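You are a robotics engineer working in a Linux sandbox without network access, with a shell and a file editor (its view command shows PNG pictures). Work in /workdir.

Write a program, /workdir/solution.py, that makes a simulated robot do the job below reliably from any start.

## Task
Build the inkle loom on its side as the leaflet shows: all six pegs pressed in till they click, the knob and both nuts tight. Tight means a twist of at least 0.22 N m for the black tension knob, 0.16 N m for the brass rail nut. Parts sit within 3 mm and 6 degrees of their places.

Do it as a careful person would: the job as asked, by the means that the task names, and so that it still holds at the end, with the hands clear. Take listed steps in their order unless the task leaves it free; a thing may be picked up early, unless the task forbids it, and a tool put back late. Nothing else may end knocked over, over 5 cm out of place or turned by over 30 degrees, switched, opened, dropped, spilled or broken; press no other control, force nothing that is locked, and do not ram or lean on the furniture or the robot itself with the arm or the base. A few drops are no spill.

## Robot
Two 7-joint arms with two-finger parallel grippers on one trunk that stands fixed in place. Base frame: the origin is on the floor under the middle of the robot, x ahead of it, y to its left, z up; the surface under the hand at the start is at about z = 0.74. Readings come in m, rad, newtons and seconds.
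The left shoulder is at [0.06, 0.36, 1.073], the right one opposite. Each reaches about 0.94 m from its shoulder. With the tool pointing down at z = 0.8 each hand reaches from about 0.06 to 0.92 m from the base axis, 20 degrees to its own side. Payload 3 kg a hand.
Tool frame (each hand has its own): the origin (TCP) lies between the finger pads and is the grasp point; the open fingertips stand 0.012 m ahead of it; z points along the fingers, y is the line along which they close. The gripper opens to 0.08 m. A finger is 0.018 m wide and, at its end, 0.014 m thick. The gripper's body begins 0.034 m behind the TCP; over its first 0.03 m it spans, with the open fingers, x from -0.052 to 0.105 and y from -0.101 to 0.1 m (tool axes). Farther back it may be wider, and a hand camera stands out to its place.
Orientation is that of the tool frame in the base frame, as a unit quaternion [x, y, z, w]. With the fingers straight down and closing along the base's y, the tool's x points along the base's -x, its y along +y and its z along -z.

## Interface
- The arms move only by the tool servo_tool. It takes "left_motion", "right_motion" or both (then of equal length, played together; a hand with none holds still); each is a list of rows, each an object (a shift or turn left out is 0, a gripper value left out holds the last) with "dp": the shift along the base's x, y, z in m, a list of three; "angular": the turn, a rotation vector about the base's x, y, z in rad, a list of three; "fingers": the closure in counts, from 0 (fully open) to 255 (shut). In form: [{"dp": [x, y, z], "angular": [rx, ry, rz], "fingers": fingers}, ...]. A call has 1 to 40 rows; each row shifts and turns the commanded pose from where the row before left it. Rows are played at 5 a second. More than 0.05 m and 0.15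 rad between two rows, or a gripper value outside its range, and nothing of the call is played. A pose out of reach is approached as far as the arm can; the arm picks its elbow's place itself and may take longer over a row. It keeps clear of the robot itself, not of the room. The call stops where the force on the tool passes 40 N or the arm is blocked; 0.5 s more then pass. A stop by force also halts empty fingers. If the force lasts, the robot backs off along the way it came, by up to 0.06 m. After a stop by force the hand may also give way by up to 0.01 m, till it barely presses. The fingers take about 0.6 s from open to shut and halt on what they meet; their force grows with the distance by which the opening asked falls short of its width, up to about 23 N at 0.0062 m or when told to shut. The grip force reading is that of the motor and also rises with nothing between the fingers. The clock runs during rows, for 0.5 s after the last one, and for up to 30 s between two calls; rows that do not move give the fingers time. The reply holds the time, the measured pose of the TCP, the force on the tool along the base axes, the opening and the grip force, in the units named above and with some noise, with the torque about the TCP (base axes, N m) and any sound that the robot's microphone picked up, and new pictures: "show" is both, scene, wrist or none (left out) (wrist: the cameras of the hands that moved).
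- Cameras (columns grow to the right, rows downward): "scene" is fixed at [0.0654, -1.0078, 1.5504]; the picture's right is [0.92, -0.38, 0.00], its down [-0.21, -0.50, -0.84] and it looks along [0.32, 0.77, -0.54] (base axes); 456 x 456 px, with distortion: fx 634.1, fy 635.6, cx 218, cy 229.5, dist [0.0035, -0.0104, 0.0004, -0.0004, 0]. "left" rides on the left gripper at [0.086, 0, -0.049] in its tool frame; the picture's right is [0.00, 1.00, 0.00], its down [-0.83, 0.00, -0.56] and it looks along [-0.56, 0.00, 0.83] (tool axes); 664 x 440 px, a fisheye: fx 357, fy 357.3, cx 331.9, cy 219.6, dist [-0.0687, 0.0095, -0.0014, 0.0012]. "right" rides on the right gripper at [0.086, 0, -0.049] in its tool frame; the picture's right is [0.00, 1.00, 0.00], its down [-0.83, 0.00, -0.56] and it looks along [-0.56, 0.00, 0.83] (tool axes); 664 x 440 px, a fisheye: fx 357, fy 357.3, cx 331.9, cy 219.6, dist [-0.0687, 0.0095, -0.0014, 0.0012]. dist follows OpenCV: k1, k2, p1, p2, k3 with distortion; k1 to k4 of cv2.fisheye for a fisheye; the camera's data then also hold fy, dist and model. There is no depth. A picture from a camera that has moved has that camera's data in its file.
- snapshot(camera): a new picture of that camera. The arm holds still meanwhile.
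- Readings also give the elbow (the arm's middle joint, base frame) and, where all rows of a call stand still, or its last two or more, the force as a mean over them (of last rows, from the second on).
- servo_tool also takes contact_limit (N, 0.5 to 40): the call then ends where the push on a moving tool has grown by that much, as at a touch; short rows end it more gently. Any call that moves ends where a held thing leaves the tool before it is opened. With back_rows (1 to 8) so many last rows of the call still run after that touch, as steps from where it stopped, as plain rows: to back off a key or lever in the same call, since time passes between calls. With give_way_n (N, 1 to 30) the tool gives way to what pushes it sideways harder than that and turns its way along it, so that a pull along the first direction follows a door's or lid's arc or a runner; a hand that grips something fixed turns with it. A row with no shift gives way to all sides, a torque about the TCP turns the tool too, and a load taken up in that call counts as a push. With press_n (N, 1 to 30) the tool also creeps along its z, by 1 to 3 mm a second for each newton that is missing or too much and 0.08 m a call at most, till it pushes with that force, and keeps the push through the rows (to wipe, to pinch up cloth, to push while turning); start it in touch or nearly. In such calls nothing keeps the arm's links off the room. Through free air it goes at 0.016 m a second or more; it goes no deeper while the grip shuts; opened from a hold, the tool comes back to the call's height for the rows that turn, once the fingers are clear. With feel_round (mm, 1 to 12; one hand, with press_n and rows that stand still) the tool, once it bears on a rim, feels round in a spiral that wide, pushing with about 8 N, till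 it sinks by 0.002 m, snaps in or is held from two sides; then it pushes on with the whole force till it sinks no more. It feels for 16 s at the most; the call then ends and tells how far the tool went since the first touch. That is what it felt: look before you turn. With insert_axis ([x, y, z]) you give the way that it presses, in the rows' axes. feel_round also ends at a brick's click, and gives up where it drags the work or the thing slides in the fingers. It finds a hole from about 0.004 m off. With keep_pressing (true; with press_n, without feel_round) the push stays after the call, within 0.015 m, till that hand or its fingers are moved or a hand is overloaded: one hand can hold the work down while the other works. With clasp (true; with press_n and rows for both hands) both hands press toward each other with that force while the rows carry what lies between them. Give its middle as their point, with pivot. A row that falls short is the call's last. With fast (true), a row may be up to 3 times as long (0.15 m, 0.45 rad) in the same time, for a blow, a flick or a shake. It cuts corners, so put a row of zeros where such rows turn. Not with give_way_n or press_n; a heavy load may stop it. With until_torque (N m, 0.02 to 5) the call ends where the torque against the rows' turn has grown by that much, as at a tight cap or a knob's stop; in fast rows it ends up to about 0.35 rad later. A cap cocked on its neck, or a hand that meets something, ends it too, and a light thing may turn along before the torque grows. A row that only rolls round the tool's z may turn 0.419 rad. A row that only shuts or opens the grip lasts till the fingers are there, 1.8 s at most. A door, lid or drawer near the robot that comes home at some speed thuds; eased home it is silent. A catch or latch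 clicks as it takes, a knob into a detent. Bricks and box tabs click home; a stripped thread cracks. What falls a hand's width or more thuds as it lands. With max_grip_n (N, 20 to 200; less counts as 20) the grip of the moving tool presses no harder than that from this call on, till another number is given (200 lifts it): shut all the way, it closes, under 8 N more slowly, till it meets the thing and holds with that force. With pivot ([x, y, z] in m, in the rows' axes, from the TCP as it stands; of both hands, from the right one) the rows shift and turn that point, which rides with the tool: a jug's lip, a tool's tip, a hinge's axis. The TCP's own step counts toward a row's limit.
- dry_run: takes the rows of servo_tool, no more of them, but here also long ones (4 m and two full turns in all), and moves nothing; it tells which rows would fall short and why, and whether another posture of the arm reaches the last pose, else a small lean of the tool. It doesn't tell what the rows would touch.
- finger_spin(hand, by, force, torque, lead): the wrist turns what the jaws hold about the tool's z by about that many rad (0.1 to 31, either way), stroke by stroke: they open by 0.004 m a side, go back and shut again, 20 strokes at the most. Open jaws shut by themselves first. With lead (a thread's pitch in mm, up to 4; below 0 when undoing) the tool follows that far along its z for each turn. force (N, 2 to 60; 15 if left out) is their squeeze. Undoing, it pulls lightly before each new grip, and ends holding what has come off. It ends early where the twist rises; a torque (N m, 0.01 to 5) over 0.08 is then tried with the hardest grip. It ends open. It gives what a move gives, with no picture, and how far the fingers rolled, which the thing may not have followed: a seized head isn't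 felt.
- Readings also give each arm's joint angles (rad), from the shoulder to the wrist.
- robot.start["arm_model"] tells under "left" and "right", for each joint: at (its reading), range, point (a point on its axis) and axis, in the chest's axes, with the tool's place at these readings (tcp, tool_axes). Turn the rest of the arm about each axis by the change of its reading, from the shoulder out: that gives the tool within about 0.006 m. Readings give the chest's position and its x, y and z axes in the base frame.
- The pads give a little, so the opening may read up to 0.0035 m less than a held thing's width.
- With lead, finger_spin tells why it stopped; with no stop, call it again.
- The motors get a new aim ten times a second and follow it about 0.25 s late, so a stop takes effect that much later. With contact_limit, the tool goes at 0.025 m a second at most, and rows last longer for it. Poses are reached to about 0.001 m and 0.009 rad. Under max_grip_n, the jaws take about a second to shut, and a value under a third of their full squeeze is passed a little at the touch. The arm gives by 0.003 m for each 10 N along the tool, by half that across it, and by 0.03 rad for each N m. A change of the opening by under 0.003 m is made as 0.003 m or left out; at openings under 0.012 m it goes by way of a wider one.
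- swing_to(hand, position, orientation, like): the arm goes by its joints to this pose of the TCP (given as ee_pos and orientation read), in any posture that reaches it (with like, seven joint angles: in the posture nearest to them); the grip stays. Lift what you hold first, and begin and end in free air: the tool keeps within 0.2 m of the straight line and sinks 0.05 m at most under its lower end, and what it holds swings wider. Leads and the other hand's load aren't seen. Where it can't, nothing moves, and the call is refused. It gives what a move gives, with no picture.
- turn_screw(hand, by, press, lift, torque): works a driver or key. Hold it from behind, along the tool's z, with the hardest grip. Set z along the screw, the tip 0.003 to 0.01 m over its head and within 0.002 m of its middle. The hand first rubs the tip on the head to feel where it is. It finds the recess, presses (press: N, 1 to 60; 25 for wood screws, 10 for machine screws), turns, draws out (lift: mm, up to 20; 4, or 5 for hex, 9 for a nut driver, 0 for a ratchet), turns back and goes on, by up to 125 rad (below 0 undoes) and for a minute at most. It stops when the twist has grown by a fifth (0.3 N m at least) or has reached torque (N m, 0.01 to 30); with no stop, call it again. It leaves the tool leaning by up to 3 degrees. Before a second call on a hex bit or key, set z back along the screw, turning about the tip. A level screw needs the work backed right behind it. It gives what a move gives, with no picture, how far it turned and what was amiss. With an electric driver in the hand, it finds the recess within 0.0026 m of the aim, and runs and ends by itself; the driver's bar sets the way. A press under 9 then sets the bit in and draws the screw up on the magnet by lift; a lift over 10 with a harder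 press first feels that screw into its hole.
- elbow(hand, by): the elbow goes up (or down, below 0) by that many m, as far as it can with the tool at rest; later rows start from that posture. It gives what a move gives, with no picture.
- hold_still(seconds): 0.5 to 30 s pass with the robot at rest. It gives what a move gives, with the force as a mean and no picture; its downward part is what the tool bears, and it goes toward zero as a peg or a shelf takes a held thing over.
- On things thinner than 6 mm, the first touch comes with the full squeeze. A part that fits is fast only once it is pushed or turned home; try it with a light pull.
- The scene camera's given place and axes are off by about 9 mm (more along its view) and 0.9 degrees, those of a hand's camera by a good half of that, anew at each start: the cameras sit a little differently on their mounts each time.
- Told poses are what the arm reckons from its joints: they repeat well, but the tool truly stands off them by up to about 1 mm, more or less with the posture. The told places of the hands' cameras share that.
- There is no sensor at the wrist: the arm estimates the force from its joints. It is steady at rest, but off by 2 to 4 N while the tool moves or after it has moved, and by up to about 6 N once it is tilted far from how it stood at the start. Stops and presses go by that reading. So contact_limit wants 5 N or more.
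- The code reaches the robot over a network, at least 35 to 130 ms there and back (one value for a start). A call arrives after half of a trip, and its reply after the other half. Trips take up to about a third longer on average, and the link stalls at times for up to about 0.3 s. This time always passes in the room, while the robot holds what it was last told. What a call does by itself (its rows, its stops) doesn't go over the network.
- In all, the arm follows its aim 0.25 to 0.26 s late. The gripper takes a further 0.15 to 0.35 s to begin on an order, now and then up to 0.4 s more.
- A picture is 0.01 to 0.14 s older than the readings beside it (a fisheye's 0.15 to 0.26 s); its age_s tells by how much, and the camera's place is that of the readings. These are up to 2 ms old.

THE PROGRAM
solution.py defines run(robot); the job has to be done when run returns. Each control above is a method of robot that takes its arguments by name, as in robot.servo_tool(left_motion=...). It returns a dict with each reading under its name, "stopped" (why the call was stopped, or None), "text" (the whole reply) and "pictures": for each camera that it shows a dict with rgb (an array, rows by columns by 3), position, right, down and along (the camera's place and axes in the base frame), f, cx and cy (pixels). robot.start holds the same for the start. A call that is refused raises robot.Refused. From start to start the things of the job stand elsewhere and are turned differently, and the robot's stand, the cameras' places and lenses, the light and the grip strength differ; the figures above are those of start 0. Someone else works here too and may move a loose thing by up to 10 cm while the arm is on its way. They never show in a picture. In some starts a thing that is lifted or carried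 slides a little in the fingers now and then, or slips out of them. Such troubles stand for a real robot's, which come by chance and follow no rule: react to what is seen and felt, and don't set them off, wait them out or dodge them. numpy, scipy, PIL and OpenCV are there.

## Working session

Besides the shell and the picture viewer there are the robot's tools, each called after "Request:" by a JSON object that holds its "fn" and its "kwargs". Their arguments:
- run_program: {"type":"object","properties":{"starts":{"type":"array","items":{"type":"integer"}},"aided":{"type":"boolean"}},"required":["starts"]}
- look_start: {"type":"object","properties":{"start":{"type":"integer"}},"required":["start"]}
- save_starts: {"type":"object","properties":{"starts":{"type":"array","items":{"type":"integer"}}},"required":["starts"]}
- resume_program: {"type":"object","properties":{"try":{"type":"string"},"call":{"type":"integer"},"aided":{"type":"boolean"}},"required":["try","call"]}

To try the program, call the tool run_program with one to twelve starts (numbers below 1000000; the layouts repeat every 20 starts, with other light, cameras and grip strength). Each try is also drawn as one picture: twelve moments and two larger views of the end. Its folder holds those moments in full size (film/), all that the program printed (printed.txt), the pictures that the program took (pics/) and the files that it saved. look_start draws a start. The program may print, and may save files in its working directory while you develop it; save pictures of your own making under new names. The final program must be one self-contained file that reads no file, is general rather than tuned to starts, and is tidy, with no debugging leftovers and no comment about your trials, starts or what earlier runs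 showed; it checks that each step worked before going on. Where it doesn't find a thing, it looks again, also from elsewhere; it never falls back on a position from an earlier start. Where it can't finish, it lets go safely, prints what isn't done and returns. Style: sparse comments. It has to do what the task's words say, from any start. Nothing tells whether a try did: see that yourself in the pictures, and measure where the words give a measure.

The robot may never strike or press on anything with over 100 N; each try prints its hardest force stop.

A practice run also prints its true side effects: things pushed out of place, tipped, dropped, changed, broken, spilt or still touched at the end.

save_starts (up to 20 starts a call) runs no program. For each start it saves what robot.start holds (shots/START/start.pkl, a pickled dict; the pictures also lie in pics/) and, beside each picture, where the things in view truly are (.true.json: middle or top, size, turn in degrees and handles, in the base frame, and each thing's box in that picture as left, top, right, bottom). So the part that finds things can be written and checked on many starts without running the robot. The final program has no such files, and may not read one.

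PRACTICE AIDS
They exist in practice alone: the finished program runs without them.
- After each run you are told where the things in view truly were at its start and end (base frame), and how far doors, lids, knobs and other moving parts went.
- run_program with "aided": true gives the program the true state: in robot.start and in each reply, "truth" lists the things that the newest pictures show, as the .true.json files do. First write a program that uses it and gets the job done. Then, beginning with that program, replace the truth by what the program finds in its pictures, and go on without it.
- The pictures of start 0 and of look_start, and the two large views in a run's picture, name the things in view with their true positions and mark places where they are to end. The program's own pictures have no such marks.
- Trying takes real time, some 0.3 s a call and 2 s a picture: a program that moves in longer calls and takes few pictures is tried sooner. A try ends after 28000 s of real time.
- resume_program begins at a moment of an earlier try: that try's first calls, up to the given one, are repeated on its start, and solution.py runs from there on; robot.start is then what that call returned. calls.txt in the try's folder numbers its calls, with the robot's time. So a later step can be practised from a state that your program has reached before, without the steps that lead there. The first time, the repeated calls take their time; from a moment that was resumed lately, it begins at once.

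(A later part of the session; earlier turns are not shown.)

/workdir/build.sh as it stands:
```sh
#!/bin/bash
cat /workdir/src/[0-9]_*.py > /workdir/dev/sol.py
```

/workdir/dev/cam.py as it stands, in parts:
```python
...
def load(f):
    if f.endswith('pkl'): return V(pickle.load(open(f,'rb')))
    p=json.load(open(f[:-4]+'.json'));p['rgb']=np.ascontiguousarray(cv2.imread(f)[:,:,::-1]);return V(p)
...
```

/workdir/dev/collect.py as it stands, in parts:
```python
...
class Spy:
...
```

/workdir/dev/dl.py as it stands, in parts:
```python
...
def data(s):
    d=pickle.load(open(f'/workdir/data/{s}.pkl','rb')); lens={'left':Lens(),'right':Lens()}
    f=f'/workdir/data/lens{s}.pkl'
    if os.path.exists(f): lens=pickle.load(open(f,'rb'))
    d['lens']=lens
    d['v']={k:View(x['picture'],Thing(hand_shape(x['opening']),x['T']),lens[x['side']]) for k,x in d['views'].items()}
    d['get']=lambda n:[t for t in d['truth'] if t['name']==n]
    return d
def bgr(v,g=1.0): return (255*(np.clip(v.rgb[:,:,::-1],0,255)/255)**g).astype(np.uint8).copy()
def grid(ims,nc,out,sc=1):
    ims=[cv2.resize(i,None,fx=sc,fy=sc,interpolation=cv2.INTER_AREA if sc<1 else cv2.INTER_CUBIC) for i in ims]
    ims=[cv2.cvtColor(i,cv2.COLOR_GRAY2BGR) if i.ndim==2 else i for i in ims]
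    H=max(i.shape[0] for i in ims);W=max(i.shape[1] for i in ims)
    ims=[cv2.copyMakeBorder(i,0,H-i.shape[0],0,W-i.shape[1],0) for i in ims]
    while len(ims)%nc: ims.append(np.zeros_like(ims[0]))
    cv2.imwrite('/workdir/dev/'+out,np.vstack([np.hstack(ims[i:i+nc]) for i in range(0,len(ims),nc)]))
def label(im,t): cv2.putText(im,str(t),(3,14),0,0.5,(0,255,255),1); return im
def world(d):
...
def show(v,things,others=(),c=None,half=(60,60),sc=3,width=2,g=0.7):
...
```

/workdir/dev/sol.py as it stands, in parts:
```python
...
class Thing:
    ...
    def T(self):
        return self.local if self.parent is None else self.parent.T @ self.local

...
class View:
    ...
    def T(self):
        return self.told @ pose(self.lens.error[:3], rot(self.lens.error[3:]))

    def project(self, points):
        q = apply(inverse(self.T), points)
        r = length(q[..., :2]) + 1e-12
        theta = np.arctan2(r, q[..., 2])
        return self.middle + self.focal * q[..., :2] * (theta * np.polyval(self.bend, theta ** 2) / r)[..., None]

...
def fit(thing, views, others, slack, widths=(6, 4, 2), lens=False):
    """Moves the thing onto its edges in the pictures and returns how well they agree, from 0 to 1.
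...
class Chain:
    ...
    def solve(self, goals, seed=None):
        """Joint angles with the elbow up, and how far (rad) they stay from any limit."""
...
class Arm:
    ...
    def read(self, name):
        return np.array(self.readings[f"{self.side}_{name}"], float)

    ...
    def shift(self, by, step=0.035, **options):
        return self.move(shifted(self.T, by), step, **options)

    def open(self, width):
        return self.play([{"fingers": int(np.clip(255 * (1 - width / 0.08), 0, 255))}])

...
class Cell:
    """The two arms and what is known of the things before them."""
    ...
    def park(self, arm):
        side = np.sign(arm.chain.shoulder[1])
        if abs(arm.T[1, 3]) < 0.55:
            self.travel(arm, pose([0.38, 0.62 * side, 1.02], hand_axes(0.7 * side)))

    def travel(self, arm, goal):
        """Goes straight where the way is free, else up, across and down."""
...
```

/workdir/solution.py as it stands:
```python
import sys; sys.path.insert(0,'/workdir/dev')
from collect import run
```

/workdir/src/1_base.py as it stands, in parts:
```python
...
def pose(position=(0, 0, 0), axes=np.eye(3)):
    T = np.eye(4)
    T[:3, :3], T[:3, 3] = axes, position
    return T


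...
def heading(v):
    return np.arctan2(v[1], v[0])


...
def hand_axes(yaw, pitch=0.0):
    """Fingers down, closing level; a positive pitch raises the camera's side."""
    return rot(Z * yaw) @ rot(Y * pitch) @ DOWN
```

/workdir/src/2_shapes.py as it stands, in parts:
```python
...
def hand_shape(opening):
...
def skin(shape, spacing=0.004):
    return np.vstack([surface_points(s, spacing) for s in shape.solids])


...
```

```bash
cd /workdir; for r in 005 006 007 008 009 011; do echo == $r; tail -n 25 runs/${r}_start0/printed.txt | cut -c1-420; done 2>/dev/null | tail -n 90
```

```text
 right t 71.4 [0.7001, -0.4, 0.9503] [0.681, 0.733, 0.001, -0.002] F [-0.4, 0.1, -0.1] T [0.01, -0.13, 0.02] w 0.0799 0.0 q [-2.29, -0.744, 2.046, 1.785, 0.747, 1.098, 0.986] stop None []
 right t 74.2 [0.4993, -0.0996, 0.95] [-0.003, 1.0, -0.003, 0.001] F [-1.5, -0.4, -1.1] T [0.2, -0.46, -0.01] w 0.0799 0.1 q [-1.414, -0.169, 1.948, 2.33, 0.218, 0.763, 0.372] stop None []
swing_to right t 77.4 [0.3, -0.1998, 0.9502] [0.001, 1.0, 0.0, 0.002] F [0.2, -0.6, -1.6] T [0.22, -0.07, 0.09] w 0.0799 0.1 q [0.075, -0.761, 0.642, 2.995, 0.564, 0.878, 0.192] stop None []
 right t 78.3 [0.3, -0.1997, 0.9298] [0.001, 1.0, -0.001, 0.001] F [-0.1, 0.1, 0.4] T [0.11, -0.12, 0.19] w 0.0799 0.0 q [0.073, -0.688, 0.674, 3.014, 0.588, 0.789, 0.188] stop None []
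swing_to right t 80.2 [0.26, 0.0505, 0.9497] [-0.001, 1.0, 0.0, -0.001] F [0.9, -1.1, 0.0] T [0.16, -0.09, 0.08] w 0.0799 0.2 q [0.326, -0.119, 0.798, 2.515, 0.131, 0.714, 1.019] stop None []
 right t 81.2 [0.2595, 0.0502, 0.9303] [-0.001, 1.0, 0.001, -0.001] F [0.6, 0.7, 1.5] T [0.0, 0.07, 0.27] w 0.0799 0.1 q [0.314, -0.059, 0.81, 2.529, 0.077, 0.654, 1.059] stop None []
swing_to right t 84.4 [0.6001, 0.1504, 0.9497] [-0.682, 0.731, 0.0, 0.0] F [-0.1, -0.6, -0.7] T [0.05, -0.05, 0.19] w 0.0799 0.0 q [0.787, 0.738, -0.044, 1.286, 0.033, 1.117, -0.759] stop None []
 right t 85.4 [0.6001, 0.1501, 0.9303] [-0.681, 0.732, 0.0, 0.0] F [-1.8, 0.3, 0.9] T [0.0, -0.25, 0.16] w 0.0799 0.0 q [0.785, 0.759, -0.04, 1.304, 0.031, 1.079, -0.757] stop None []
swing_to right t 88.8 [0.3599, -0.4, 0.9501] [0.681, 0.732, 0.002, 0.0] F [0.4, -0.3, 1.5] T [0.21, -0.05, 0.0] w 0.0799 0.0 q [-0.586, -0.663, 0.552, 2.965, 0.463, 0.817, 1.035] stop None []
 right t 89.8 [0.36, -0.3998, 0.9306] [0.681, 0.733, 0.001, 0.0] F [-1.5, 0.7, 2.9] T [-0.01, -0.29, 0.2] w 0.0799 0.1 q [-0.59, -0.595, 0.572, 2.983, 0.476, 0.735, 1.033] stop None []
swing_to right t 92.1 [0.5002, -0.0995, 0.9501] [-0.001, 1.0, -0.001, 0.001] F [-0.3, -0.2, 0.9] T [0.0, -0.16, 0.06] w 0.0799 0.0 q [0.269, 0.065, 0.265, 2.334, -0.028, 0.745, 0.553] stop None []
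 right t 93.1 [0.5002, -0.1002, 0.9299] [0.0, 1.0, 0.0, 0.001] F [0.8, 1.1, 0.3] T [-0.14, 0.07, 0.11] w 0.0799 0.0 q [0.271, 0.105, 0.262, 2.346, -0.044, 0.695, 0.565] stop None []
== 008
 left t 189.3 [0.5287, 0.1304, 0.8615] [-0.001, 1.0, 0.003, -0.004] F [-0.1, -1.2, -2.2] T [-0.01, -0.04, -0.07] w 0.0454 0.1 stop None ['stops so far: 1, the hardest at 40 N']
grip left t 191.0 [0.5288, 0.1306, 0.8619] [-0.001, 1.0, 0.003, -0.004] F [-0.1, -1.3, -1.9] T [0.0, -0.07, -0.09] w 0.0178 22.9 stop None ['stops so far: 1, the hardest at 40 N']
 left t 191.8 [0.5302, 0.1298, 0.866] [-0.001, 1.0, -0.002, -0.002] F [-0.6, -0.6, -2.0] T [-0.1, -0.11, -0.06] w 0.0178 23.1 stop None ['stops so far: 1, the hardest at 40 N']
press left t 194.3 [0.533, 0.1284, 0.8409] [-0.001, 1.0, -0.003, 0.003] F [0.6, 1.8, 19.7] T [-0.03, 0.11, 0.23] w 0.0189 23.4 stop None ['stops so far: 1, the hardest at 40 N']
 left t 195.7 [0.5272, 0.1317, 0.96] [0.003, 1.0, -0.001, -0.003] F [1.2, 0.9, -2.8] T [-0.13, 0.06, -0.01] w 0.0184 23.3 stop None ['stops so far: 1, the hardest at 40 N']
--- peg 5
 left t 197.3 [0.6033, 0.2811, 0.9701] [0.002, 1.0, 0.002, -0.003] F [-0.9, -1.0, -2.3] T [0.09, -0.11, 0.12] w 0.0454 0.1 stop None ['heard: thud', 'stops so far: 1, the hardest at 40 N']
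 left t 198.4 [0.6026, 0.2812, 0.8705] [-0.003, 1.0, 0.001, 0.003] F [0.3, 0.5, -2.3] T [-0.25, -0.08, -0.07] w 0.0454 0.2 stop None ['stops so far: 1, the hardest at 40 N']
 left t 199.6 [0.6032, 0.2818, 0.8405] [0.001, 1.0, -0.004, 0.001] F [0.6, 2.1, -1.8] T [-0.34, 0.0, 0.13] w 0.0454 0.0 stop None ['stops so far: 1, the hardest at 40 N']
fine4 left t 203.4 [0.6034, 0.2819, 0.8415] [0.001, 1.0, -0.003, 0.001] F [0.5, 0.8, -2.4] T [-0.21, -0.04, 0.12] w 0.0454 0.0 stop None ['stops so far: 1, the hardest at 40 N']
grip left t 205.1 [0.6034, 0.2819, 0.8415] [0.001, 1.0, -0.003, 0.001] F [0.6, 0.8, -2.4] T [-0.2, -0.04, 0.12] w 0.0181 23.1 stop None ['stops so far: 1, the hardest at 40 N']
 left t 206.3 [0.6023, 0.2815, 0.8613] [0.001, 1.0, -0.004, 0.0] F [1.5, 0.6, -2.1] T [-0.21, 0.06, 0.03] w 0.0181 23.0 stop None ['stops so far: 1, the hardest at 40 N']
 left t 207.4 [0.6018, 0.2813, 0.9714] [0.001, 1.0, -0.002, -0.002] F [0.5, 1.3, -2.6] T [-0.23, 0.06, 0.01] w 0.0181 23.4 stop None ['stops so far: 1, the hardest at 40 N']
 left t 209.2 [0.468, 0.13, 0.9704] [0.0, 1.0, -0.001, 0.001] F [0.1, 0.9, -0.9] T [-0.17, 0.07, 0.09] w 0.0181 23.1 stop None ['stops so far: 1, the hardest at 40 N']
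 left t 210.4 [0.4674, 0.1296, 0.8702] [0.0, 1.0, -0.001, 0.001] F [0.8, 1.4, -1.4] T [-0.23, 0.13, 0.12] w 0.0181 23.1 stop None ['stops so far: 1, the hardest at 40 N']
 left t 211.3 [0.4677, 0.1288, 0.8563] [0.0, 1.0, -0.001, 0.001] F [2.6, 0.7, -2.2] T [-0.22, 0.24, 0.2] w 0.0181 22.8 stop None ['stops so far: 1, the hardest at 40 N']
fine2 left t 212.9 [0.4679, 0.1289, 0.8577] [0.0, 1.0, 0.003, 0.0] F [2.3, 0.1, -3.2] T [-0.15, 0.27, 0.1] w 0.0181 23.2 stop None ['stops so far: 1, the hardest at 40 N']
hold_still left t 213.9 [0.4679, 0.1289, 0.8577] [0.0, 1.0, 0.003, 0.0] F [2.6, 0.0, -3.1] T [-0.15, 0.3, 0.1] w 0.0181 22.4 stop None ['stops so far: 1, the hardest at 40 N']
 left t 215.2 [0.4683, 0.129, 0.8539] [0.0, 1.0, 0.003, -0.001] F [0.4, 1.3, -2.6] T [-0.23, -0.03, 0.13] w 0.0181 23.2 stop stopped in row 3 (left hand): the force on the tool changed by as much as was asked; the commanded pose now lies on the row's line, as far along as the tool got ['stops so far: 1, the hardest at 40 N', "stopped in row 3 (left hand): the force on the tool changed by as much as was asked; the com
grip left t 216.3 [0.4683, 0.129, 0.8538] [0.0, 1.0, 0.003, -0.001] F [0.5, 1.1, -2.5] T [-0.21, -0.01, 0.12] w 0.0451 0.0 stop None ['stops so far: 1, the hardest at 40 N']
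 left t 217.1 [0.4674, 0.1301, 0.8698] [0.0, 1.0, -0.002, -0.002] F [0.7, 1.2, -1.2] T [-0.17, 0.01, 0.09] w 0.0451 0.1 stop None ['stops so far: 1, the hardest at 40 N']
grip left t 218.7 [0.4677, 0.1292, 0.8729] [0.0, 1.0, -0.003, 0.0] F [1.2, 0.8, 5.1] T [-0.18, 0.12, 0.06] w 0.0 18.2 stop None ['stops so far: 1, the hardest at 40 N']
 left t 219.5 [0.4692, 0.1286, 0.8729] [0.0, 1.0, -0.001, 0.004] F [1.0, 1.3, 18.0] T [-0.32, 0.24, 0.07] w 0.0 18.4 stop None ['stops so far: 1, the hardest at 40 N']
press left t 222.1 [0.4711, 0.1278, 0.8728] [0.0, 1.0, -0.003, 0.006] F [0.5, 0.6, 29.9] T [-0.34, 0.28, 0.11] w 0.0 17.9 stop None ['stops so far: 1, the hardest at 40 N']
 left t 223.2 [0.4634, 0.1314, 0.9553] [0.0, 1.0, 0.006, -0.003] F [1.3, 0.5, -3.0] T [-0.18, 0.15, 0.12] w 0.0 18.2 stop None ['stops so far: 1, the hardest at 40 N']
== 009
 r 71.6 [0.5049, -0.1239, 0.9186] yaw-0.00 F [0.1, 0.6, 1.9] Tz -0.02 w 0.0273 23.2 stopped in row 2 (right hand): the force on the tool changed by as much as was asked; the commanded pose now lies on the row's line, as far along as the tool got 
grip r 72.8 [0.5048, -0.124, 0.9182] yaw-0.00 F [0.0, 0.6, -0.8] Tz -0.02 w 0.0451 0.0  
 r 74.0 [0.5048, -0.1246, 0.9776] yaw-0.00 F [-0.4, 0.3, -2.2] Tz -0.05 w 0.0451 0.0  
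hold_still r 75.0 [0.5046, -0.1245, 0.978] yaw-0.00 F [-1.4, 0.0, -1.5] Tz -0.08 w 0.0451 0.0  
knob
fine4 r 85.9 [0.4798, -0.3772, 0.7634] yaw-0.01 F [-0.7, -0.6, 0.6] Tz 0.09 w 0.0613 0.0  
grip r 87.6 [0.4806, -0.3776, 0.7634] yaw-0.01 F [-0.9, 0.1, 0.3] Tz 0.14 w 0.0373 22.6  
 r 88.8 [0.4801, -0.3771, 0.783] yaw-0.01 F [0.2, 0.2, 0.4] Tz -0.17 w 0.0373 22.9  
hold_still r 94.1 [0.5002, -0.1215, 1.0002] yaw0.00 F [0.3, 2.1, 0.0] Tz -0.01 w 0.0373 22.5  
knob_side l 95.0 [0.4696, -0.0095, 1.0772] yaw-1.30 F [1.2, 2.9, -1.9] Tz -0.11 w 0.0799 0.1  
fine3 r 102.5 [0.5025, -0.1243, 0.8729] yaw-0.00 F [0.6, 0.2, 1.5] Tz 0.02 w 0.0373 23.0  
hold_still r 103.6 [0.5025, -0.1243, 0.8729] yaw-0.00 F [0.7, 0.2, 1.5] Tz 0.02 w 0.0373 22.9  
 r 104.4 [0.5025, -0.1242, 0.8715] yaw-0.00 F [1.5, 0.2, 0.6] Tz 0.05 w 0.0373 23.3  
 r 105.2 [0.5027, -0.1244, 0.8699] yaw-0.00 F [0.2, 0.7, 1.5] Tz 0.08 w 0.0373 22.9  
 r 106.0 [0.5029, -0.1241, 0.8685] yaw-0.00 F [1.0, 1.1, 2.6] Tz 0.11 w 0.0373 23.0  
 r 106.7 [0.5029, -0.1241, 0.8685] yaw-0.00 F [0.8, 0.9, 4.7] Tz 0.11 w 0.0373 22.7  
 r 107.5 [0.5031, -0.124, 0.8684] yaw-0.00 F [-0.5, 0.1, 9.3] Tz 0.11 w 0.0373 22.9  
finger_spin r 128.7 [0.5033, -0.1242, 0.8657] yaw2.10 F [0.2, -0.1, -0.2] Tz 0.03 w 0.0073 20.1 the grip shut on nothing ['heard: thud', 'fingers rolled: 1.047', 'strokes: 1', 'stopped: the grip shut on nothing']
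finger_spin r 149.7 [0.5034, -0.1227, 0.865] yaw-1.05 F [0.1, 0.1, -0.1] Tz 0.0 w 0.014 0.0  ['fingers rolled: 6.283', 'strokes: 3']
finger_spin r 176.9 [0.5039, -0.1234, 0.8639] yaw-1.04 F [-0.7, -0.1, -0.4] Tz -0.12 w 0.0143 0.0  ['fingers rolled: 6.283', 'strokes: 3']
finger_spin r 204.4 [0.5031, -0.1233, 0.8635] yaw-1.05 F [-0.6, -0.9, 0.5] Tz 0.08 w 0.0143 0.0  ['fingers rolled: 6.283', 'strokes: 3']
finger_spin r 244.7 [0.5032, -0.1231, 0.862] yaw-0.88 F [-0.6, 0.3, -0.5] Tz -0.13 w 0.0143 0.1  ['fingers rolled: 6.283', 'strokes: 5']
finger_spin r 271.0 [0.5027, -0.1237, 0.8607] yaw-0.88 F [0.8, 0.4, 0.4] Tz -0.02 w 0.0143 0.1  ['fingers rolled: 6.283', 'strokes: 3']
 r 272.2 [0.5025, -0.1236, 0.9202] yaw-0.88 F [-1.0, -2.3, -0.6] Tz -0.14 w 0.0143 0.0  
hold_still r 273.3 [0.5022, -0.1232, 0.9208] yaw-0.88 F [-1.3, -1.7, 0.3] Tz -0.14 w 0.0143 0.0  
== 011
fine0 r 38.1 [0.5017, -0.1243, 0.9294] yaw0.00 F [0.8, -1.0, -0.9] Tz 0.17 w 0.027 23.3  
   truth sleeve [([0.501, -0.124, 0.899], 31.0, 0)] frame [([0.542, 0.0, 0.812], 91.0)]
lower7 r 44.4 [0.5018, -0.124, 0.9134] yaw0.00 F [2.4, -2.0, -0.8] Tz 0.2 w 0.027 23.2  
 r 48.4 [0.5021, -0.1241, 0.8372] yaw0.00 F [-1.1, -1.3, 0.5] Tz 0.32 w 0.027 23.0 stopped in row 10 (right hand): the force on the tool changed by as much as was asked; the commanded pose now lies on the row's line, as far along as the tool got 
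grip r 49.5 [0.5022, -0.1241, 0.8372] yaw0.00 F [-1.1, -1.1, 0.7] Tz 0.31 w 0.0459 0.1  
   truth sleeve [([0.501, -0.124, 0.807], 32.0, 0)] frame [([0.542, 0.0, 0.812], 91.0)]
knob
fine0 r 56.9 [0.4803, -0.3776, 0.7629] yaw-0.00 F [-0.7, 1.3, -0.3] Tz 0.19 w 0.061 0.0  
grip r 58.5 [0.4801, -0.3776, 0.7628] yaw-0.00 F [-0.8, 1.6, -0.4] Tz 0.18 w 0.0373 23.0  
fine1 r 67.7 [0.5015, -0.1239, 0.8738] yaw0.00 F [0.1, -0.7, 0.5] Tz 0.14 w 0.0373 23.0  
   truth knob [([0.501, -0.124, 0.87], -90.0, 0)] frame [([0.542, 0.0, 0.812], 91.0)]
lower9 r 75.5 [0.5013, -0.1235, 0.8619] yaw0.00 F [-3.8, -2.4, 7.5] Tz 0.16 w 0.0373 23.0  
   truth knob [([0.501, -0.124, 0.858], -90.0, 0)] frame [([0.542, 0.002, 0.812], 90.0)]
finger_spin r 104.5 [0.5009, -0.1238, 0.8611] yaw0.01 F [-0.9, 1.8, 0.1] Tz -0.03 w 0.0572 0.1  ['fingers rolled: 6.283', 'strokes: 3']
   truth knob [([0.501, -0.124, 0.857], -89.0, 0)] frame [([0.542, 0.001, 0.812], 90.0)]
finger_spin r 135.0 [0.5011, -0.1239, 0.8604] yaw0.01 F [-2.1, 0.9, -0.3] Tz 0.08 w 0.0575 0.0  ['fingers rolled: 6.283', 'strokes: 3']
   truth knob [([0.501, -0.124, 0.855], -89.0, 0)] frame [([0.542, 0.001, 0.812], 90.0)]
finger_spin r 189.0 [0.501, -0.1244, 0.8582] yaw0.07 F [0.1, -1.0, 0.9] Tz -0.04 w 0.0575 0.2  ['fingers rolled: 12.497', 'strokes: 5']
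   truth knob [([0.5, -0.125, 0.853], -86.0, 0)] frame [([0.542, 0.001, 0.812], 90.0)]
finger_spin r 242.2 [0.5006, -0.1252, 0.8575] yaw0.13 F [-2.7, 0.0, 0.5] Tz 0.04 w 0.0575 0.1  ['fingers rolled: 12.497', 'strokes: 5']
   truth knob [([0.5, -0.125, 0.85], -83.0, 0)] frame [([0.541, 0.0, 0.812], 90.0)]
finger_spin r 255.8 [0.5008, -0.1255, 0.8575] yaw-0.23 F [-0.4, 1.8, -0.1] Tz 0.07 w 0.0575 0.1 the twist at the wrist rose to the torque asked for ['fingers rolled: 0.192', 'strokes: 2', 'stopped: the twist at the wrist rose to the torque asked for']
   truth knob [([0.499, -0.125, 0.85], -98.0, 0)] frame [([0.541, 0.0, 0.812], 90.0)]
 r 257.0 [0.5003, -0.1258, 0.9172] yaw-0.23 F [-1.3, 1.3, 1.6] Tz -0.09 w 0.0575 0.1  
hold_still r 258.1 [0.5003, -0.1257, 0.9171] yaw-0.23 F [-1.3, 1.3, 1.8] Tz -0.1 w 0.0575 0.2  
```

```bash
cd /workdir; cat > dev/t.py <<'E'
from dl import *
ims=[]
for s in (2,11,14):
    d=data(s); V=d['v']
    ims+=[label(bgr(V[k],0.8),f'{s} {k}') for k in ('over_left','over_right')]
grid(ims,2,'a.png',1.0)
E
cd dev; python t.py; tail -n 12 ../runs/011_start0/calls.txt | cut -c1-300; python - <<'E'
import pickle
st=pickle.load(open('/workdir/shots/0/start.pkl','rb'))
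print(st.keys()); print(st['arm_model']['right']['range']); print(st['pictures']['left'].keys())
E
```

```text
65 104.6 s snapshot
66 135.0 s finger_spin
67 135.0 s snapshot
68 189.0 s finger_spin
69 189.1 s snapshot
70 242.2 s finger_spin
71 242.2 s snapshot
72 255.8 s finger_spin
73 255.8 s snapshot
74 257.0 s servo_tool
75 258.1 s hold_still
76 258.1 s snapshot
dict_keys(['stopped', 'text', 't', 'left_ee_pos', 'left_orientation', 'left_wrist_force', 'left_torque', 'left_width', 'left_finger_force', 'left_joint angles', 'left_elbow', 'right_ee_pos', 'right_orientation', 'right_wrist_force', 'right_torque', 'right_width', 'right_finger_force', 'right_joint angles', 'right_elbow', 'chest position', 'chest axes', 'pictures', 'arm_model'])
[[-2.86234, 2.86234], [-1.72788, 1.72788], [-2.86234, 2.86234], [0.10472, 3.03687], [-2.86234, 2.86234], [-0.57596, 3.12414], [-3.64774, 2.07694]]
dict_keys(['position', 'right', 'down', 'along', 'f', 'cx', 'cy', 'fy', 'dist', 'model', 'age_s', 'rgb'])
```

View /workdir/dev/a.png

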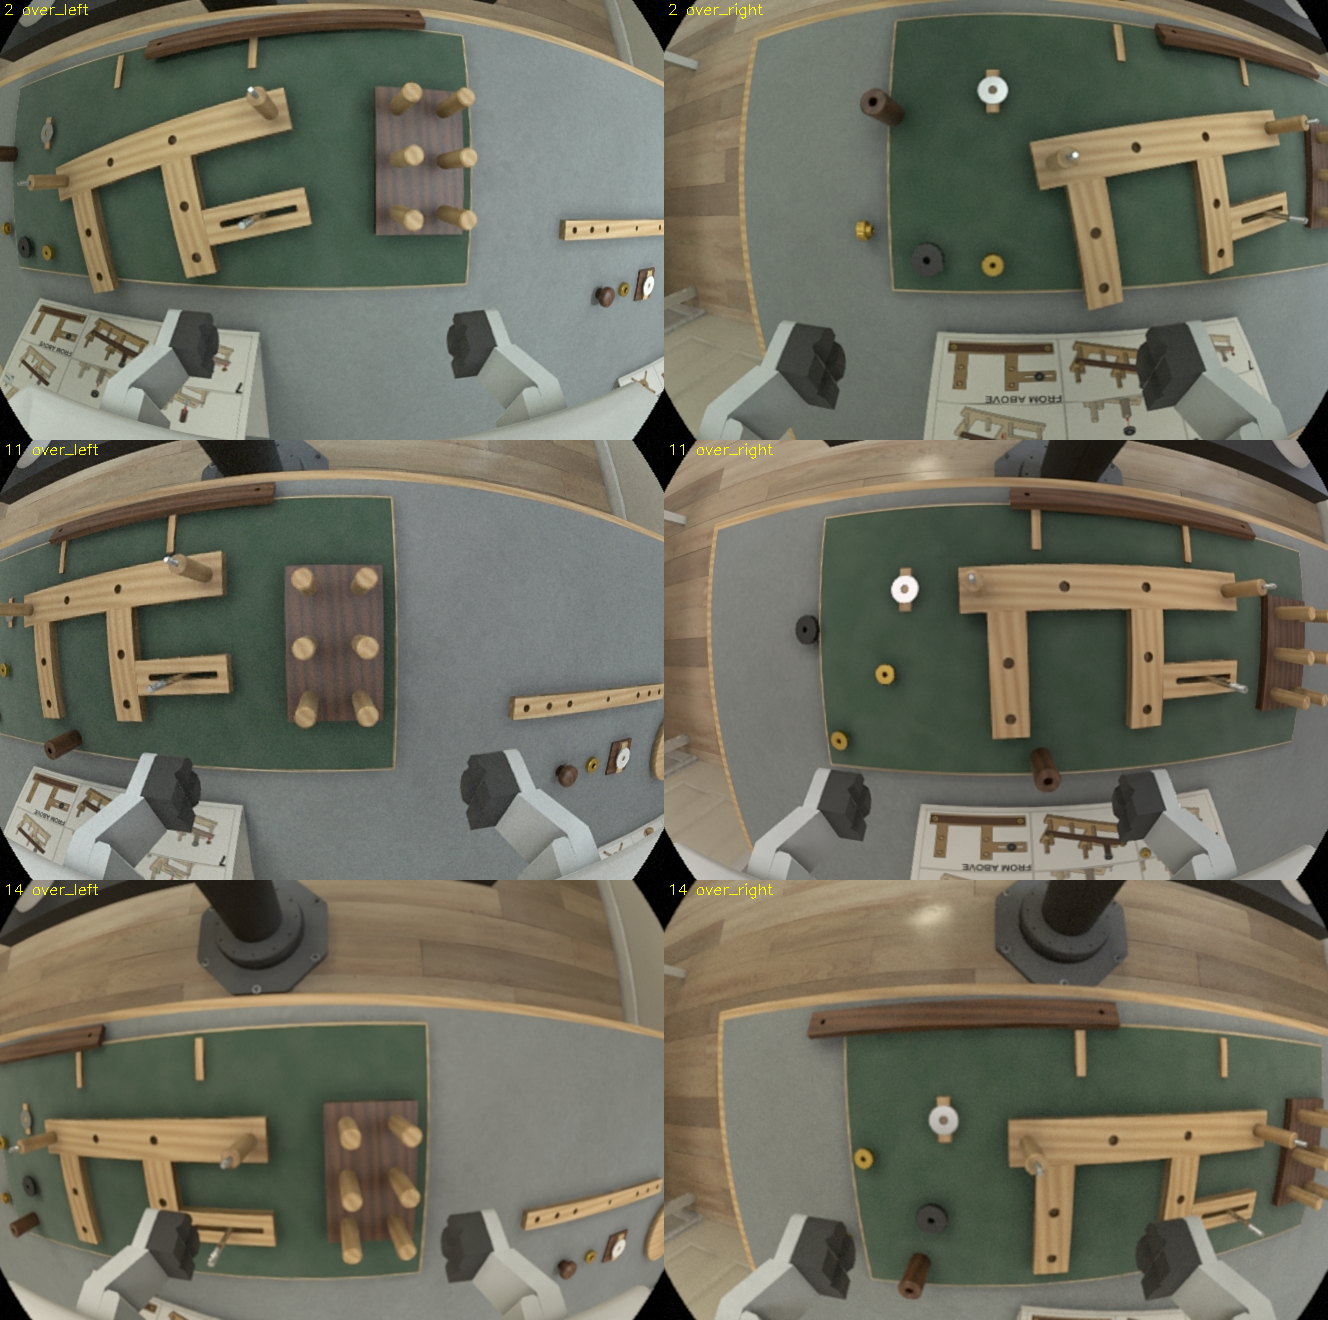

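```bash
cd /workdir; cat > dev/touch.py <<'E'
from collect import *
def run(robot):
    spy=Spy(robot); c=Cell(spy); arm=c.left
    c.park(c.right)
    arm.open(0.024)
    for p in (0,0.6,0.8,0.9,1.0,1.1,1.3,-0.3,-0.4,-0.5):
        yaw=np.pi*0.85 if p>0.5 else 0
        ax=hand_axes(yaw,p); low=(skin(hand_shape(0.024),0.004)@ax[2]).min()
        c.travel(arm,pose([0.55,0.50,0.74-low+0.012],ax))
        r=arm.shift(-Z*0.03,0.002,contact_limit=6)
        print(p,'model %.1f real %.1f'%(-low*1000,(arm.T[2,3]-0.74)*1000),np.round(arm.read('joint angles'),2),r['stopped'] and 1)
        arm.shift(Z*0.03)
    print(r['text'])
    print(robot.dry_run(left_motion=[{'dp':[0.6,0,0]}])['text'])
E
echo "import sys; sys.path.insert(0,'/workdir/dev')
from touch import run" > solution.py; ./build.sh
cat > dev/t.py <<'E'
from dl import *
ims=[]
for s in (2,11):
    d=data(s); V=d['v']; w=world(d)
    for k in ('holder0','holder1'):
        v=V[k]; t=w['peg0']; fit(t,[V['holder0'],V['holder1']],[x for x in w.values() if x is not t],(3,3,3,0,0,0))
        ims.append(show(v,[t],list(w.values()),c=v.project(t.position-Z*0.02),half=(45,60),sc=4))
grid(ims,4,'a.png',1.0)
E
cd dev; python t.py
```

```text
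(no output)
```

Request:
{"fn": "run_program", "kwargs": {"starts": [0]}}

```text
start 0: the program ran to its end; ended at 86 s after 63 calls; force stops 0; side effects: none; picture: runs/014_start0/film.png
truly, at the start (base frame, m): loom frame middle [0.542, 0.001, 0.812], turned 90.0 degrees; steel loom washer middle [0.473, -0.293, 0.758], turned -90.0 degrees; dark tension sleeve middle [0.619, -0.256, 0.785], turned 100.0 degrees; dark side rail middle [0.403, -0.043, 0.763], turned -90.0 degrees; warp peg middle [0.483, 0.282, 0.801], turned -90.0 degrees; warp peg middle [0.483, 0.227, 0.801], turned -90.0 degrees; warp peg middle [0.543, 0.282, 0.801], turned -90.0 degrees; warp peg middle [0.543, 0.227, 0.801], turned -90.0 degrees; warp peg middle [0.603, 0.282, 0.801], turned -90.0 degrees; warp peg middle [0.603, 0.227, 0.801], turned -90.0 degrees; black tension knob middle [0.48, -0.378, 0.758], turned -90.0 degrees; brass rail nut middle [0.549, -0.395, 0.758], turned -108.0 degrees; brass rail nut middle [0.657, -0.328, 0.758], turned -97.0 degrees; warp peg holder middle [0.543, 0.254, 0.759], turned -90.0 degrees; loom leaflet middle [0.863, 0.049, 0.873], turned -86.0 degrees; green project board middle [0.533, -0.043, 0.748], turned -90.0 degrees
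truly, at the end (base frame, m): loom frame middle [0.542, 0.001, 0.812], turned 90.0 degrees; steel loom washer middle [0.473, -0.293, 0.758], turned -90.0 degrees; dark tension sleeve middle [0.619, -0.256, 0.785], turned 100.0 degrees; dark side rail middle [0.403, -0.043, 0.763], turned -90.0 degrees; warp peg middle [0.483, 0.282, 0.801], turned -90.0 degrees; warp peg middle [0.483, 0.227, 0.801], turned -90.0 degrees; warp peg middle [0.543, 0.282, 0.801], turned -90.0 degrees; warp peg middle [0.543, 0.227, 0.801], turned -90.0 degrees; warp peg middle [0.603, 0.282, 0.801], turned -90.0 degrees; warp peg middle [0.603, 0.227, 0.801], turned -90.0 degrees; black tension knob middle [0.48, -0.378, 0.758], turned -90.0 degrees; brass rail nut middle [0.549, -0.395, 0.758], turned -108.0 degrees; brass rail nut middle [0.657, -0.328, 0.758], turned -97.0 degrees; swift arm middle [0.63, 0.692, 0.748], turned -90.0 degrees; swift knob middle [0.74, 0.617, 0.757], turned -90.0 degrees; warp peg holder middle [0.543, 0.254, 0.759], turned -90.0 degrees
as was asked; the commanded pose now lies on the row's line, as far along as the tool got
1.0 model 19.7 real 19.6 [-0.29  0.56 -0.16  2.36  2.1   0.94  0.29] 1
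STOP servo_tool stopped in row 8 (left hand): the force on the tool changed by as much as was asked; the commanded pose now lies on the row's line, as far along as the tool got
1.1 model 26.4 real 25.9 [-0.32  0.57 -0.16  2.37  2.1   1.06  0.25] 1
STOP servo_tool stopped in row 8 (left hand): the force on the tool changed by as much as was asked; the commanded pose now lies on the row's line, as far along as the tool got
1.3 model 38.8 real 38.2 [-0.39  0.62 -0.17  2.39  2.1   1.31  0.18] 1
STOP servo_tool stopped in row 9 (left hand): the force on the tool changed by as much as was asked; the commanded pose now lies on the row's line, as far along as the tool got
-0.3 model 14.3 real 14.5 [-0.5   0.58  0.32  2.4   0.72 -0.14 -0.99] 1
STOP servo_tool stopped in row 9 (left hand): the force on the tool changed by as much as was asked; the commanded pose now lies on the row's line, as far along as the tool got
-0.4 model 14.8 real 15.0 [-0.24  0.59  0.1   2.17  2.08  0.01 -2.25] 1
STOP servo_tool stopped in row 12 (left hand): the force on the tool changed by as much as was asked; the commanded pose now lies on the row's line, as far along as the tool got
-0.5 model 21.0 real 15.2 [-0.25  0.57  0.04  2.17  2.38  0.12 -2.58] 1
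t: 85.6
left_ee_pos: [0.5498, 0.5003, 0.7552]
left_orientation: [0.0, 0.969, -0.002, 0.247]
left_wrist_force: [-0.6, 1.1, -1.0]
left_torque: [-0.15, -0.04, -0.01]
left_width: 0.024
left_finger_force: 0.1
left_joint angles: [-0.246, 0.571, 0.044, 2.171, 2.381, 0.122, -2.58]
left_elbow: [0.2939, 0.415, 1.294]
right_ee_pos: [0.3798, -0.62, 1.0201]
right_orientation: [0.342, 0.94, -0.002, -0.002]
right_wrist_force: [-1.0, -1.0, -0.4]
right_torque: [0.1, -0.2, 0.1]
right_width: 0.0799
right_finger_force: 0.0
right_joint angles: [-0.346, -0.363, -0.332, 2.574, -0.152, 0.922, 0.134]
right_elbow: [0.0141, -0.3721, 1.3959]
left joints allow a turn about the tool's z of: [2.269, -5.236]
chest position: [-0.0, -0.0001, 1.073]
chest axes: [[1.0, 0.0, 0.0], [0.0, 1.0, 0.0], [0.0, 0.0, 1.0]]
stopped in row 12 (left hand): the force on the tool changed by as much as was asked; the commanded pose now lies on the row's line, as far along as the tool got
left hand would fall short: row 1 (row 1: the arm is stretched; short by 0.222 m and 0.0 rad; no clear posture reaches the last pose from here)
```

View /workdir/dev/a.png

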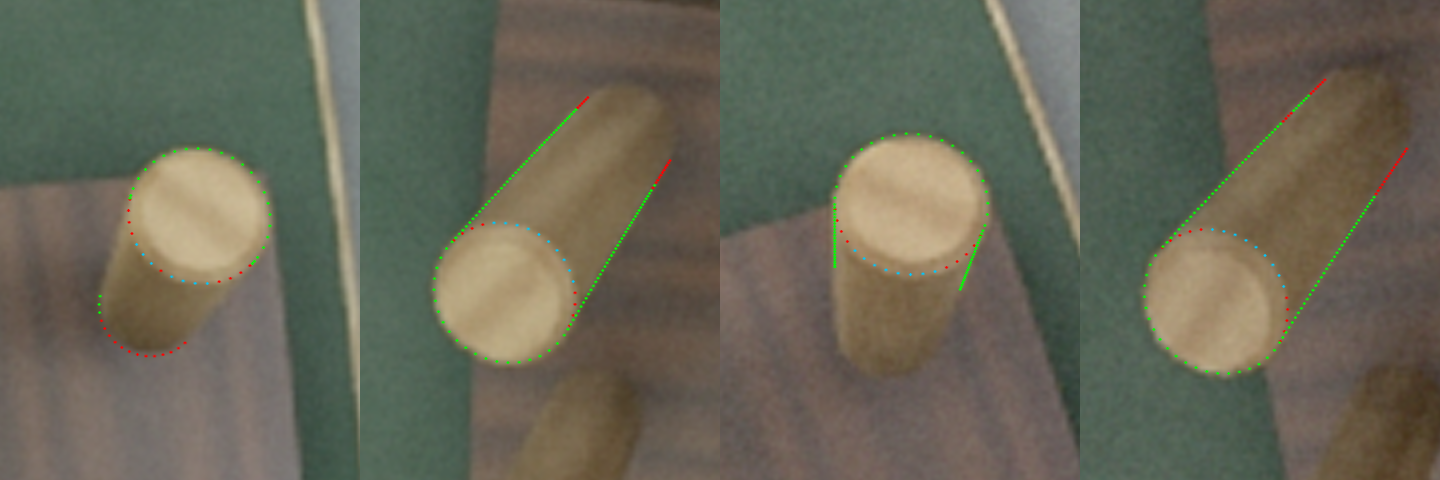

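```bash
cd /workdir; grep model runs/014_start0/printed.txt; sed -i 's/for p in (0,0.6.*/for p in (-0.55,-0.6,-0.7,-0.8,-0.95,-1.15):/; s/yaw=np.pi\*0.85 if p>0.5 else 0/yaw=0.3/; s/-Z\*0.03,0.002/-Z*0.045,0.002/; /print(r\[/d; /dry_run/d' dev/touch.py; sed -i "s/if r.get('stopped'): print.*/pass/" dev/collect.py
```

```text
0 model 12.0 real 12.5 [-0.18  0.54 -0.08  2.31  0.13  0.29 -0.36] 1
0.6 model 15.3 real 15.2 [-0.18  0.54 -0.11  2.28  1.87  0.46  0.61] 1
0.8 model 15.2 real 14.9 [-0.23  0.54 -0.14  2.32  2.02  0.7   0.41] 1
0.9 model 14.9 real 14.7 [-0.26  0.56 -0.15  2.34  2.08  0.82  0.33] 1
1.0 model 19.7 real 19.6 [-0.29  0.56 -0.16  2.36  2.1   0.94  0.29] 1
1.1 model 26.4 real 25.9 [-0.32  0.57 -0.16  2.37  2.1   1.06  0.25] 1
1.3 model 38.8 real 38.2 [-0.39  0.62 -0.17  2.39  2.1   1.31  0.18] 1
-0.3 model 14.3 real 14.5 [-0.5   0.58  0.32  2.4   0.72 -0.14 -0.99] 1
-0.4 model 14.8 real 15.0 [-0.24  0.59  0.1   2.17  2.08  0.01 -2.25] 1
-0.5 model 21.0 real 15.2 [-0.25  0.57  0.04  2.17  2.38  0.12 -2.58] 1
```

Request:
{"fn": "run_program", "kwargs": {"starts": [4], "aided": true}}

```text
start 4: the program crashed; ended at 12 s after 8 calls; force stops 1, the hardest at 51 N; side effects: none; picture: runs/015_start4/film.png
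truly, at the start (base frame, m): loom frame middle [0.571, 0.127, 0.812], turned -90.0 degrees; steel loom washer middle [0.475, -0.123, 0.758], turned -90.0 degrees; dark tension sleeve middle [0.482, -0.287, 0.754], turned 179.0 degrees; dark side rail middle [0.385, -0.001, 0.762], turned 80.0 degrees; warp peg middle [0.485, 0.452, 0.801], turned -90.0 degrees; warp peg middle [0.485, 0.397, 0.801], turned -90.0 degrees; warp peg middle [0.545, 0.452, 0.801], turned -90.0 degrees; warp peg middle [0.545, 0.397, 0.801], turned -90.0 degrees; warp peg middle [0.605, 0.452, 0.801], turned -90.0 degrees; warp peg middle [0.605, 0.397, 0.801], turned -90.0 degrees; black tension knob middle [0.654, -0.212, 0.758], turned 119.0 degrees; brass rail nut middle [0.676, -0.147, 0.758], turned 100.0 degrees; brass rail nut middle [0.541, -0.157, 0.758], turned 88.0 degrees; warp peg holder middle [0.545, 0.424, 0.759], turned -90.0 degrees; loom leaflet middle [0.888, 0.129, 0.873], turned -92.0 degrees; green project board middle [0.535, 0.127, 0.748], turned -90.0 degrees
truly, at the end (base frame, m): loom frame middle [0.571, 0.127, 0.812], turned -90.0 degrees; steel loom washer middle [0.475, -0.123, 0.758], turned -90.0 degrees; dark tension sleeve middle [0.482, -0.287, 0.754], turned 179.0 degrees; dark side rail middle [0.385, -0.001, 0.762], turned 80.0 degrees; warp peg middle [0.485, 0.452, 0.801], turned -90.0 degrees; warp peg middle [0.485, 0.397, 0.801], turned -90.0 degrees; warp peg middle [0.546, 0.451, 0.802], turned -88.0 degrees; warp peg middle [0.545, 0.397, 0.801], turned -90.0 degrees; warp peg middle [0.605, 0.452, 0.801], turned -90.0 degrees; warp peg middle [0.605, 0.397, 0.801], turned -90.0 degrees; black tension knob middle [0.654, -0.212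, 0.758], turned 119.0 degrees; brass rail nut middle [0.676, -0.147, 0.758], turned 100.0 degrees; brass rail nut middle [0.541, -0.157, 0.758], turned 88.0 degrees; warp peg holder middle [0.545, 0.425, 0.759], turned -90.0 degrees; swift knob middle [0.74, 0.767, 0.757], turned -90.0 degrees; swift arm middle [0.63, 0.842, 0.748], turned -90.0 degrees
-0.55 model 26.4 real 81.8 [-0.27  0.44 -0.05  2.6  -0.17 -0.46  0.18] 1
Traceback (most recent call last):
  File "/workdir/dev/touch.py", line 9, in run
    c.travel(arm,pose([0.55,0.50,0.74-low+0.012],ax))
    ~~~~~~~~^^^^^^^^^^^^^^^^^^^^^^^^^^^^^^^^^^^^^^^^^
  File "/workdir/dev/sol.py", line 730, in travel
    raise Trouble("a place is out of reach")
sol.Trouble: a place is out of reach
```

```bash
cd /workdir; sed -i 's/yaw=0.3/yaw=2.0/' dev/touch.py
```

```text
(no output)
```

Request:
{"fn": "run_program", "kwargs": {"starts": [0], "aided": true}}

```text
start 0: the program crashed; ended at 5 s after 3 calls; force stops 0; side effects: none; picture: runs/016_start0/film.png
truly, at the start (base frame, m): loom frame middle [0.542, 0.001, 0.812], turned 90.0 degrees; steel loom washer middle [0.473, -0.293, 0.758], turned -90.0 degrees; dark tension sleeve middle [0.619, -0.256, 0.785], turned 100.0 degrees; dark side rail middle [0.403, -0.043, 0.763], turned -90.0 degrees; warp peg middle [0.483, 0.282, 0.801], turned -90.0 degrees; warp peg middle [0.483, 0.227, 0.801], turned -90.0 degrees; warp peg middle [0.543, 0.282, 0.801], turned -90.0 degrees; warp peg middle [0.543, 0.227, 0.801], turned -90.0 degrees; warp peg middle [0.603, 0.282, 0.801], turned -90.0 degrees; warp peg middle [0.603, 0.227, 0.801], turned -90.0 degrees; black tension knob middle [0.48, -0.378, 0.758], turned -90.0 degrees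; brass rail nut middle [0.549, -0.395, 0.758], turned -108.0 degrees; brass rail nut middle [0.657, -0.328, 0.758], turned -97.0 degrees; warp peg holder middle [0.543, 0.254, 0.759], turned -90.0 degrees; loom leaflet middle [0.863, 0.049, 0.873], turned -86.0 degrees; green project board middle [0.533, -0.043, 0.748], turned -90.0 degrees
truly, at the end (base frame, m): loom frame middle [0.542, 0.001, 0.812], turned 90.0 degrees; steel loom washer middle [0.473, -0.293, 0.758], turned -90.0 degrees; dark tension sleeve middle [0.619, -0.256, 0.785], turned 100.0 degrees; dark side rail middle [0.403, -0.043, 0.763], turned -90.0 degrees; warp peg middle [0.483, 0.282, 0.801], turned -90.0 degrees; warp peg middle [0.483, 0.227, 0.801], turned -90.0 degrees; warp peg middle [0.543, 0.282, 0.801], turned -90.0 degrees; warp peg middle [0.543, 0.227, 0.801], turned -90.0 degrees; warp peg middle [0.603, 0.282, 0.801], turned -90.0 degrees; warp peg middle [0.603, 0.227, 0.801], turned -90.0 degrees; black tension knob middle [0.48, -0.378, 0.758], turned -90.0 degrees; brass rail nut middle [0.549, -0.395, 0.758], turned -108.0 degrees; brass rail nut middle [0.657, -0.328, 0.758], turned -97.0 degrees; warp peg holder middle [0.543, 0.254, 0.759], turned -90.0 degrees; loom leaflet middle [0.863, 0.049, 0.873], turned -86.0 degrees; green project board middle [0.533, -0.043, 0.748], turned -90.0 degrees
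Traceback (most recent call last):
  File "/workdir/dev/touch.py", line 9, in run
    c.travel(arm,pose([0.55,0.50,0.74-low+0.012],ax))
    ~~~~~~~~^^^^^^^^^^^^^^^^^^^^^^^^^^^^^^^^^^^^^^^^^
  File "/workdir/dev/sol.py", line 730, in travel
    raise Trouble("a place is out of reach")
sol.Trouble: a place is out of reach
```

```bash
cd /workdir/dev; cat > t.py <<'E'
from dl import *
st=pickle.load(open('/workdir/shots/0/start.pkl','rb'))
class R: start=st
c=Cell(R); arm=c.right
for pos in ([0.42,-0.42,0.76],[0.53,-0.37,0.76],[0.695,-0.417,0.76],[0.55,0.0,0.76]):
    print(pos); h=heading(np.array(pos)-arm.chain.shoulder)
    for p in (-0.8,-0.6,-0.4,0,0.5,0.9):
        t0=time.time()
        yaws=np.radians(np.arange(-180,180,20))
        q,room=arm.chain.solve([pose(pos,hand_axes(h+y,p)) for y in yaws])
        print('%4.1f'%p,' '.join('%4.1f'%r if r>=0 else '   -' for r in room))
print(time.time()-t0)
E
python t.py
```

```text
[0.42, -0.42, 0.76]
-0.8  0.5  0.4  0.3  0.3    -    -    -    -    -    -  0.2  0.3  0.4  0.5  0.5  0.6  0.7  0.6
-0.6  0.5  0.4  0.3    -    -    -    -    -    -    -  0.2  0.4  0.4  0.4  0.5  0.5  0.6  0.6
-0.4  0.5  0.4  0.3    -    -    -    -    -    -    -    -  0.4  0.4  0.4  0.4  0.4  0.5  0.5
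 0.0  0.3  0.2  0.0  0.0  0.3  0.3  0.3  0.3  0.3  0.3  0.3  0.3  0.3  0.3  0.3  0.3  0.3  0.3
 0.5    -    -  0.4  0.4  0.4  0.4  0.5  0.5  0.6  0.6  0.6  0.5  0.5  0.4  0.4  0.4  0.4  0.2
 0.9    -    -  0.3  0.4  0.5  0.6  0.7  0.8  0.9  0.9  0.9  0.8  0.7  0.6  0.5  0.4  0.3  0.2
[0.53, -0.37, 0.76]
-0.8  0.5  0.4  0.2    -    -    -    -    -    -    -  0.2  0.6  0.7  0.7  0.9  0.9  0.8  0.7
-0.6  0.5  0.3  0.2    -    -    -    -    -    -    -    -  0.7  0.7  0.7  0.8  0.9  0.8  0.7
-0.4  0.5  0.3  0.2    -    -    -    -  0.1  0.2  0.2  0.2  0.3  0.6  0.7  0.7  0.8  0.8  0.7
 0.0  0.5  0.2    -  0.0  0.3  0.6  0.6  0.6  0.6  0.6  0.6  0.6  0.6  0.6  0.6  0.6  0.6  0.6
 0.5    -  0.1  0.7  0.7  0.7  0.7  0.8  0.9  0.9  1.0  0.9  0.9  0.8  0.7  0.7  0.7  0.7  0.1
 0.9    -    -  0.6  0.7  0.8  0.9  1.0  1.0  0.9  0.9  0.9  1.0  1.0  0.9  0.8  0.7  0.6  0.2
[0.695, -0.417, 0.76]
-0.8    -    -  0.0    -    -    -    -    -  0.1    -  0.1  1.0  1.0  0.9  0.8  0.7  0.3    -
-0.6  0.5  0.3  0.1    -    -    -    -  0.0  0.3  0.2  0.3  0.8  1.0  0.9  0.9  0.8  0.7  0.5
-0.4  0.5  0.3  0.0    -    -  0.1  0.3  0.6  0.6  0.5  0.6  0.8  1.0  1.0  0.9  0.9  0.8  0.7
 0.0  0.5  0.2    -  0.0  0.3  0.7  1.0  1.0  1.0  1.0  1.0  1.0  1.0  1.0  1.0  1.0  1.0  0.9
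 0.5  0.4  0.1  0.7  0.9  1.0  0.9  0.8  0.8  0.7  0.7  0.7  0.8  0.8  0.9  1.0  1.0  0.7  0.4
 0.9    -    -  0.9  0.9  0.9  0.8  0.6  0.1    -    -    -  0.1  0.6  0.8  0.9  1.0  1.0    -
[0.55, 0.0, 0.76]
-0.8  0.3  0.3  0.1    -    -    -    -    -    -    -    -  1.0  1.0  1.0  0.9  0.8  0.6  0.4
-0.6  0.5  0.3  0.1    -    -    -    -    -  0.2  0.1  0.2  0.8  1.0  1.0  0.9  0.9  0.8  0.7
-0.4  0.5  0.3  0.0    -    -  0.0  0.2  0.5  0.5  0.4  0.5  0.7  1.0  1.0  1.0  1.0  0.9  0.7
 0.0  0.5  0.2    -  0.0  0.3  0.7  1.0  1.0  1.0  1.0  1.0  1.0  1.0  1.0  1.0  1.0  1.0  0.9
 0.5  0.3  0.1  0.7  1.0  1.0  1.0  0.9  0.9  0.8  0.8  0.8  0.9  0.9  1.0  1.0  1.0  0.7  0.4
 0.9    -    -  0.9  1.0  0.9  0.8  0.7  0.5  0.1    -  0.1  0.5  0.7  0.8  0.9  1.0  0.9    -
0.0074079036712646484
```

```bash
cd /workdir/dev; sed -i 's/arm=c.right/arm=c.left/; s/for pos in .*/for pos in ([0.55,0.5,0.76],):/' t.py; python t.py; sed -i 's/yaw=2.0/yaw=-1.2/' touch.py
```

```text
[0.55, 0.5, 0.76]
-0.8  0.5  0.7  0.8  0.9  1.0  0.9  0.8  0.7    -    -    -    -    -    -    -    -  0.2  0.3
-0.6  0.5  0.7  0.8  1.0  0.9  0.8  0.8  0.8  0.0    -  0.0    -    -    -    -    -  0.2  0.3
-0.4  0.5  0.7  0.9  0.9  0.8  0.8  0.7  0.6  0.3  0.2  0.3  0.1    -    -    -    -  0.1  0.3
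 0.0  0.5  0.7  0.7  0.7  0.7  0.7  0.7  0.7  0.7  0.7  0.7  0.7  0.7  0.7  0.3  0.0    -  0.2
 0.5  0.1  0.2  0.8  0.8  0.8  0.9  1.0  1.0  1.1  1.1  1.1  1.0  1.0  0.9  0.8  0.8  0.8  0.1
 0.9    -  0.2  0.7  0.8  0.9  1.0  0.9  0.9  0.8  0.8  0.8  0.9  0.9  1.0  0.9  0.8  0.7    -
0.007794857025146484
```

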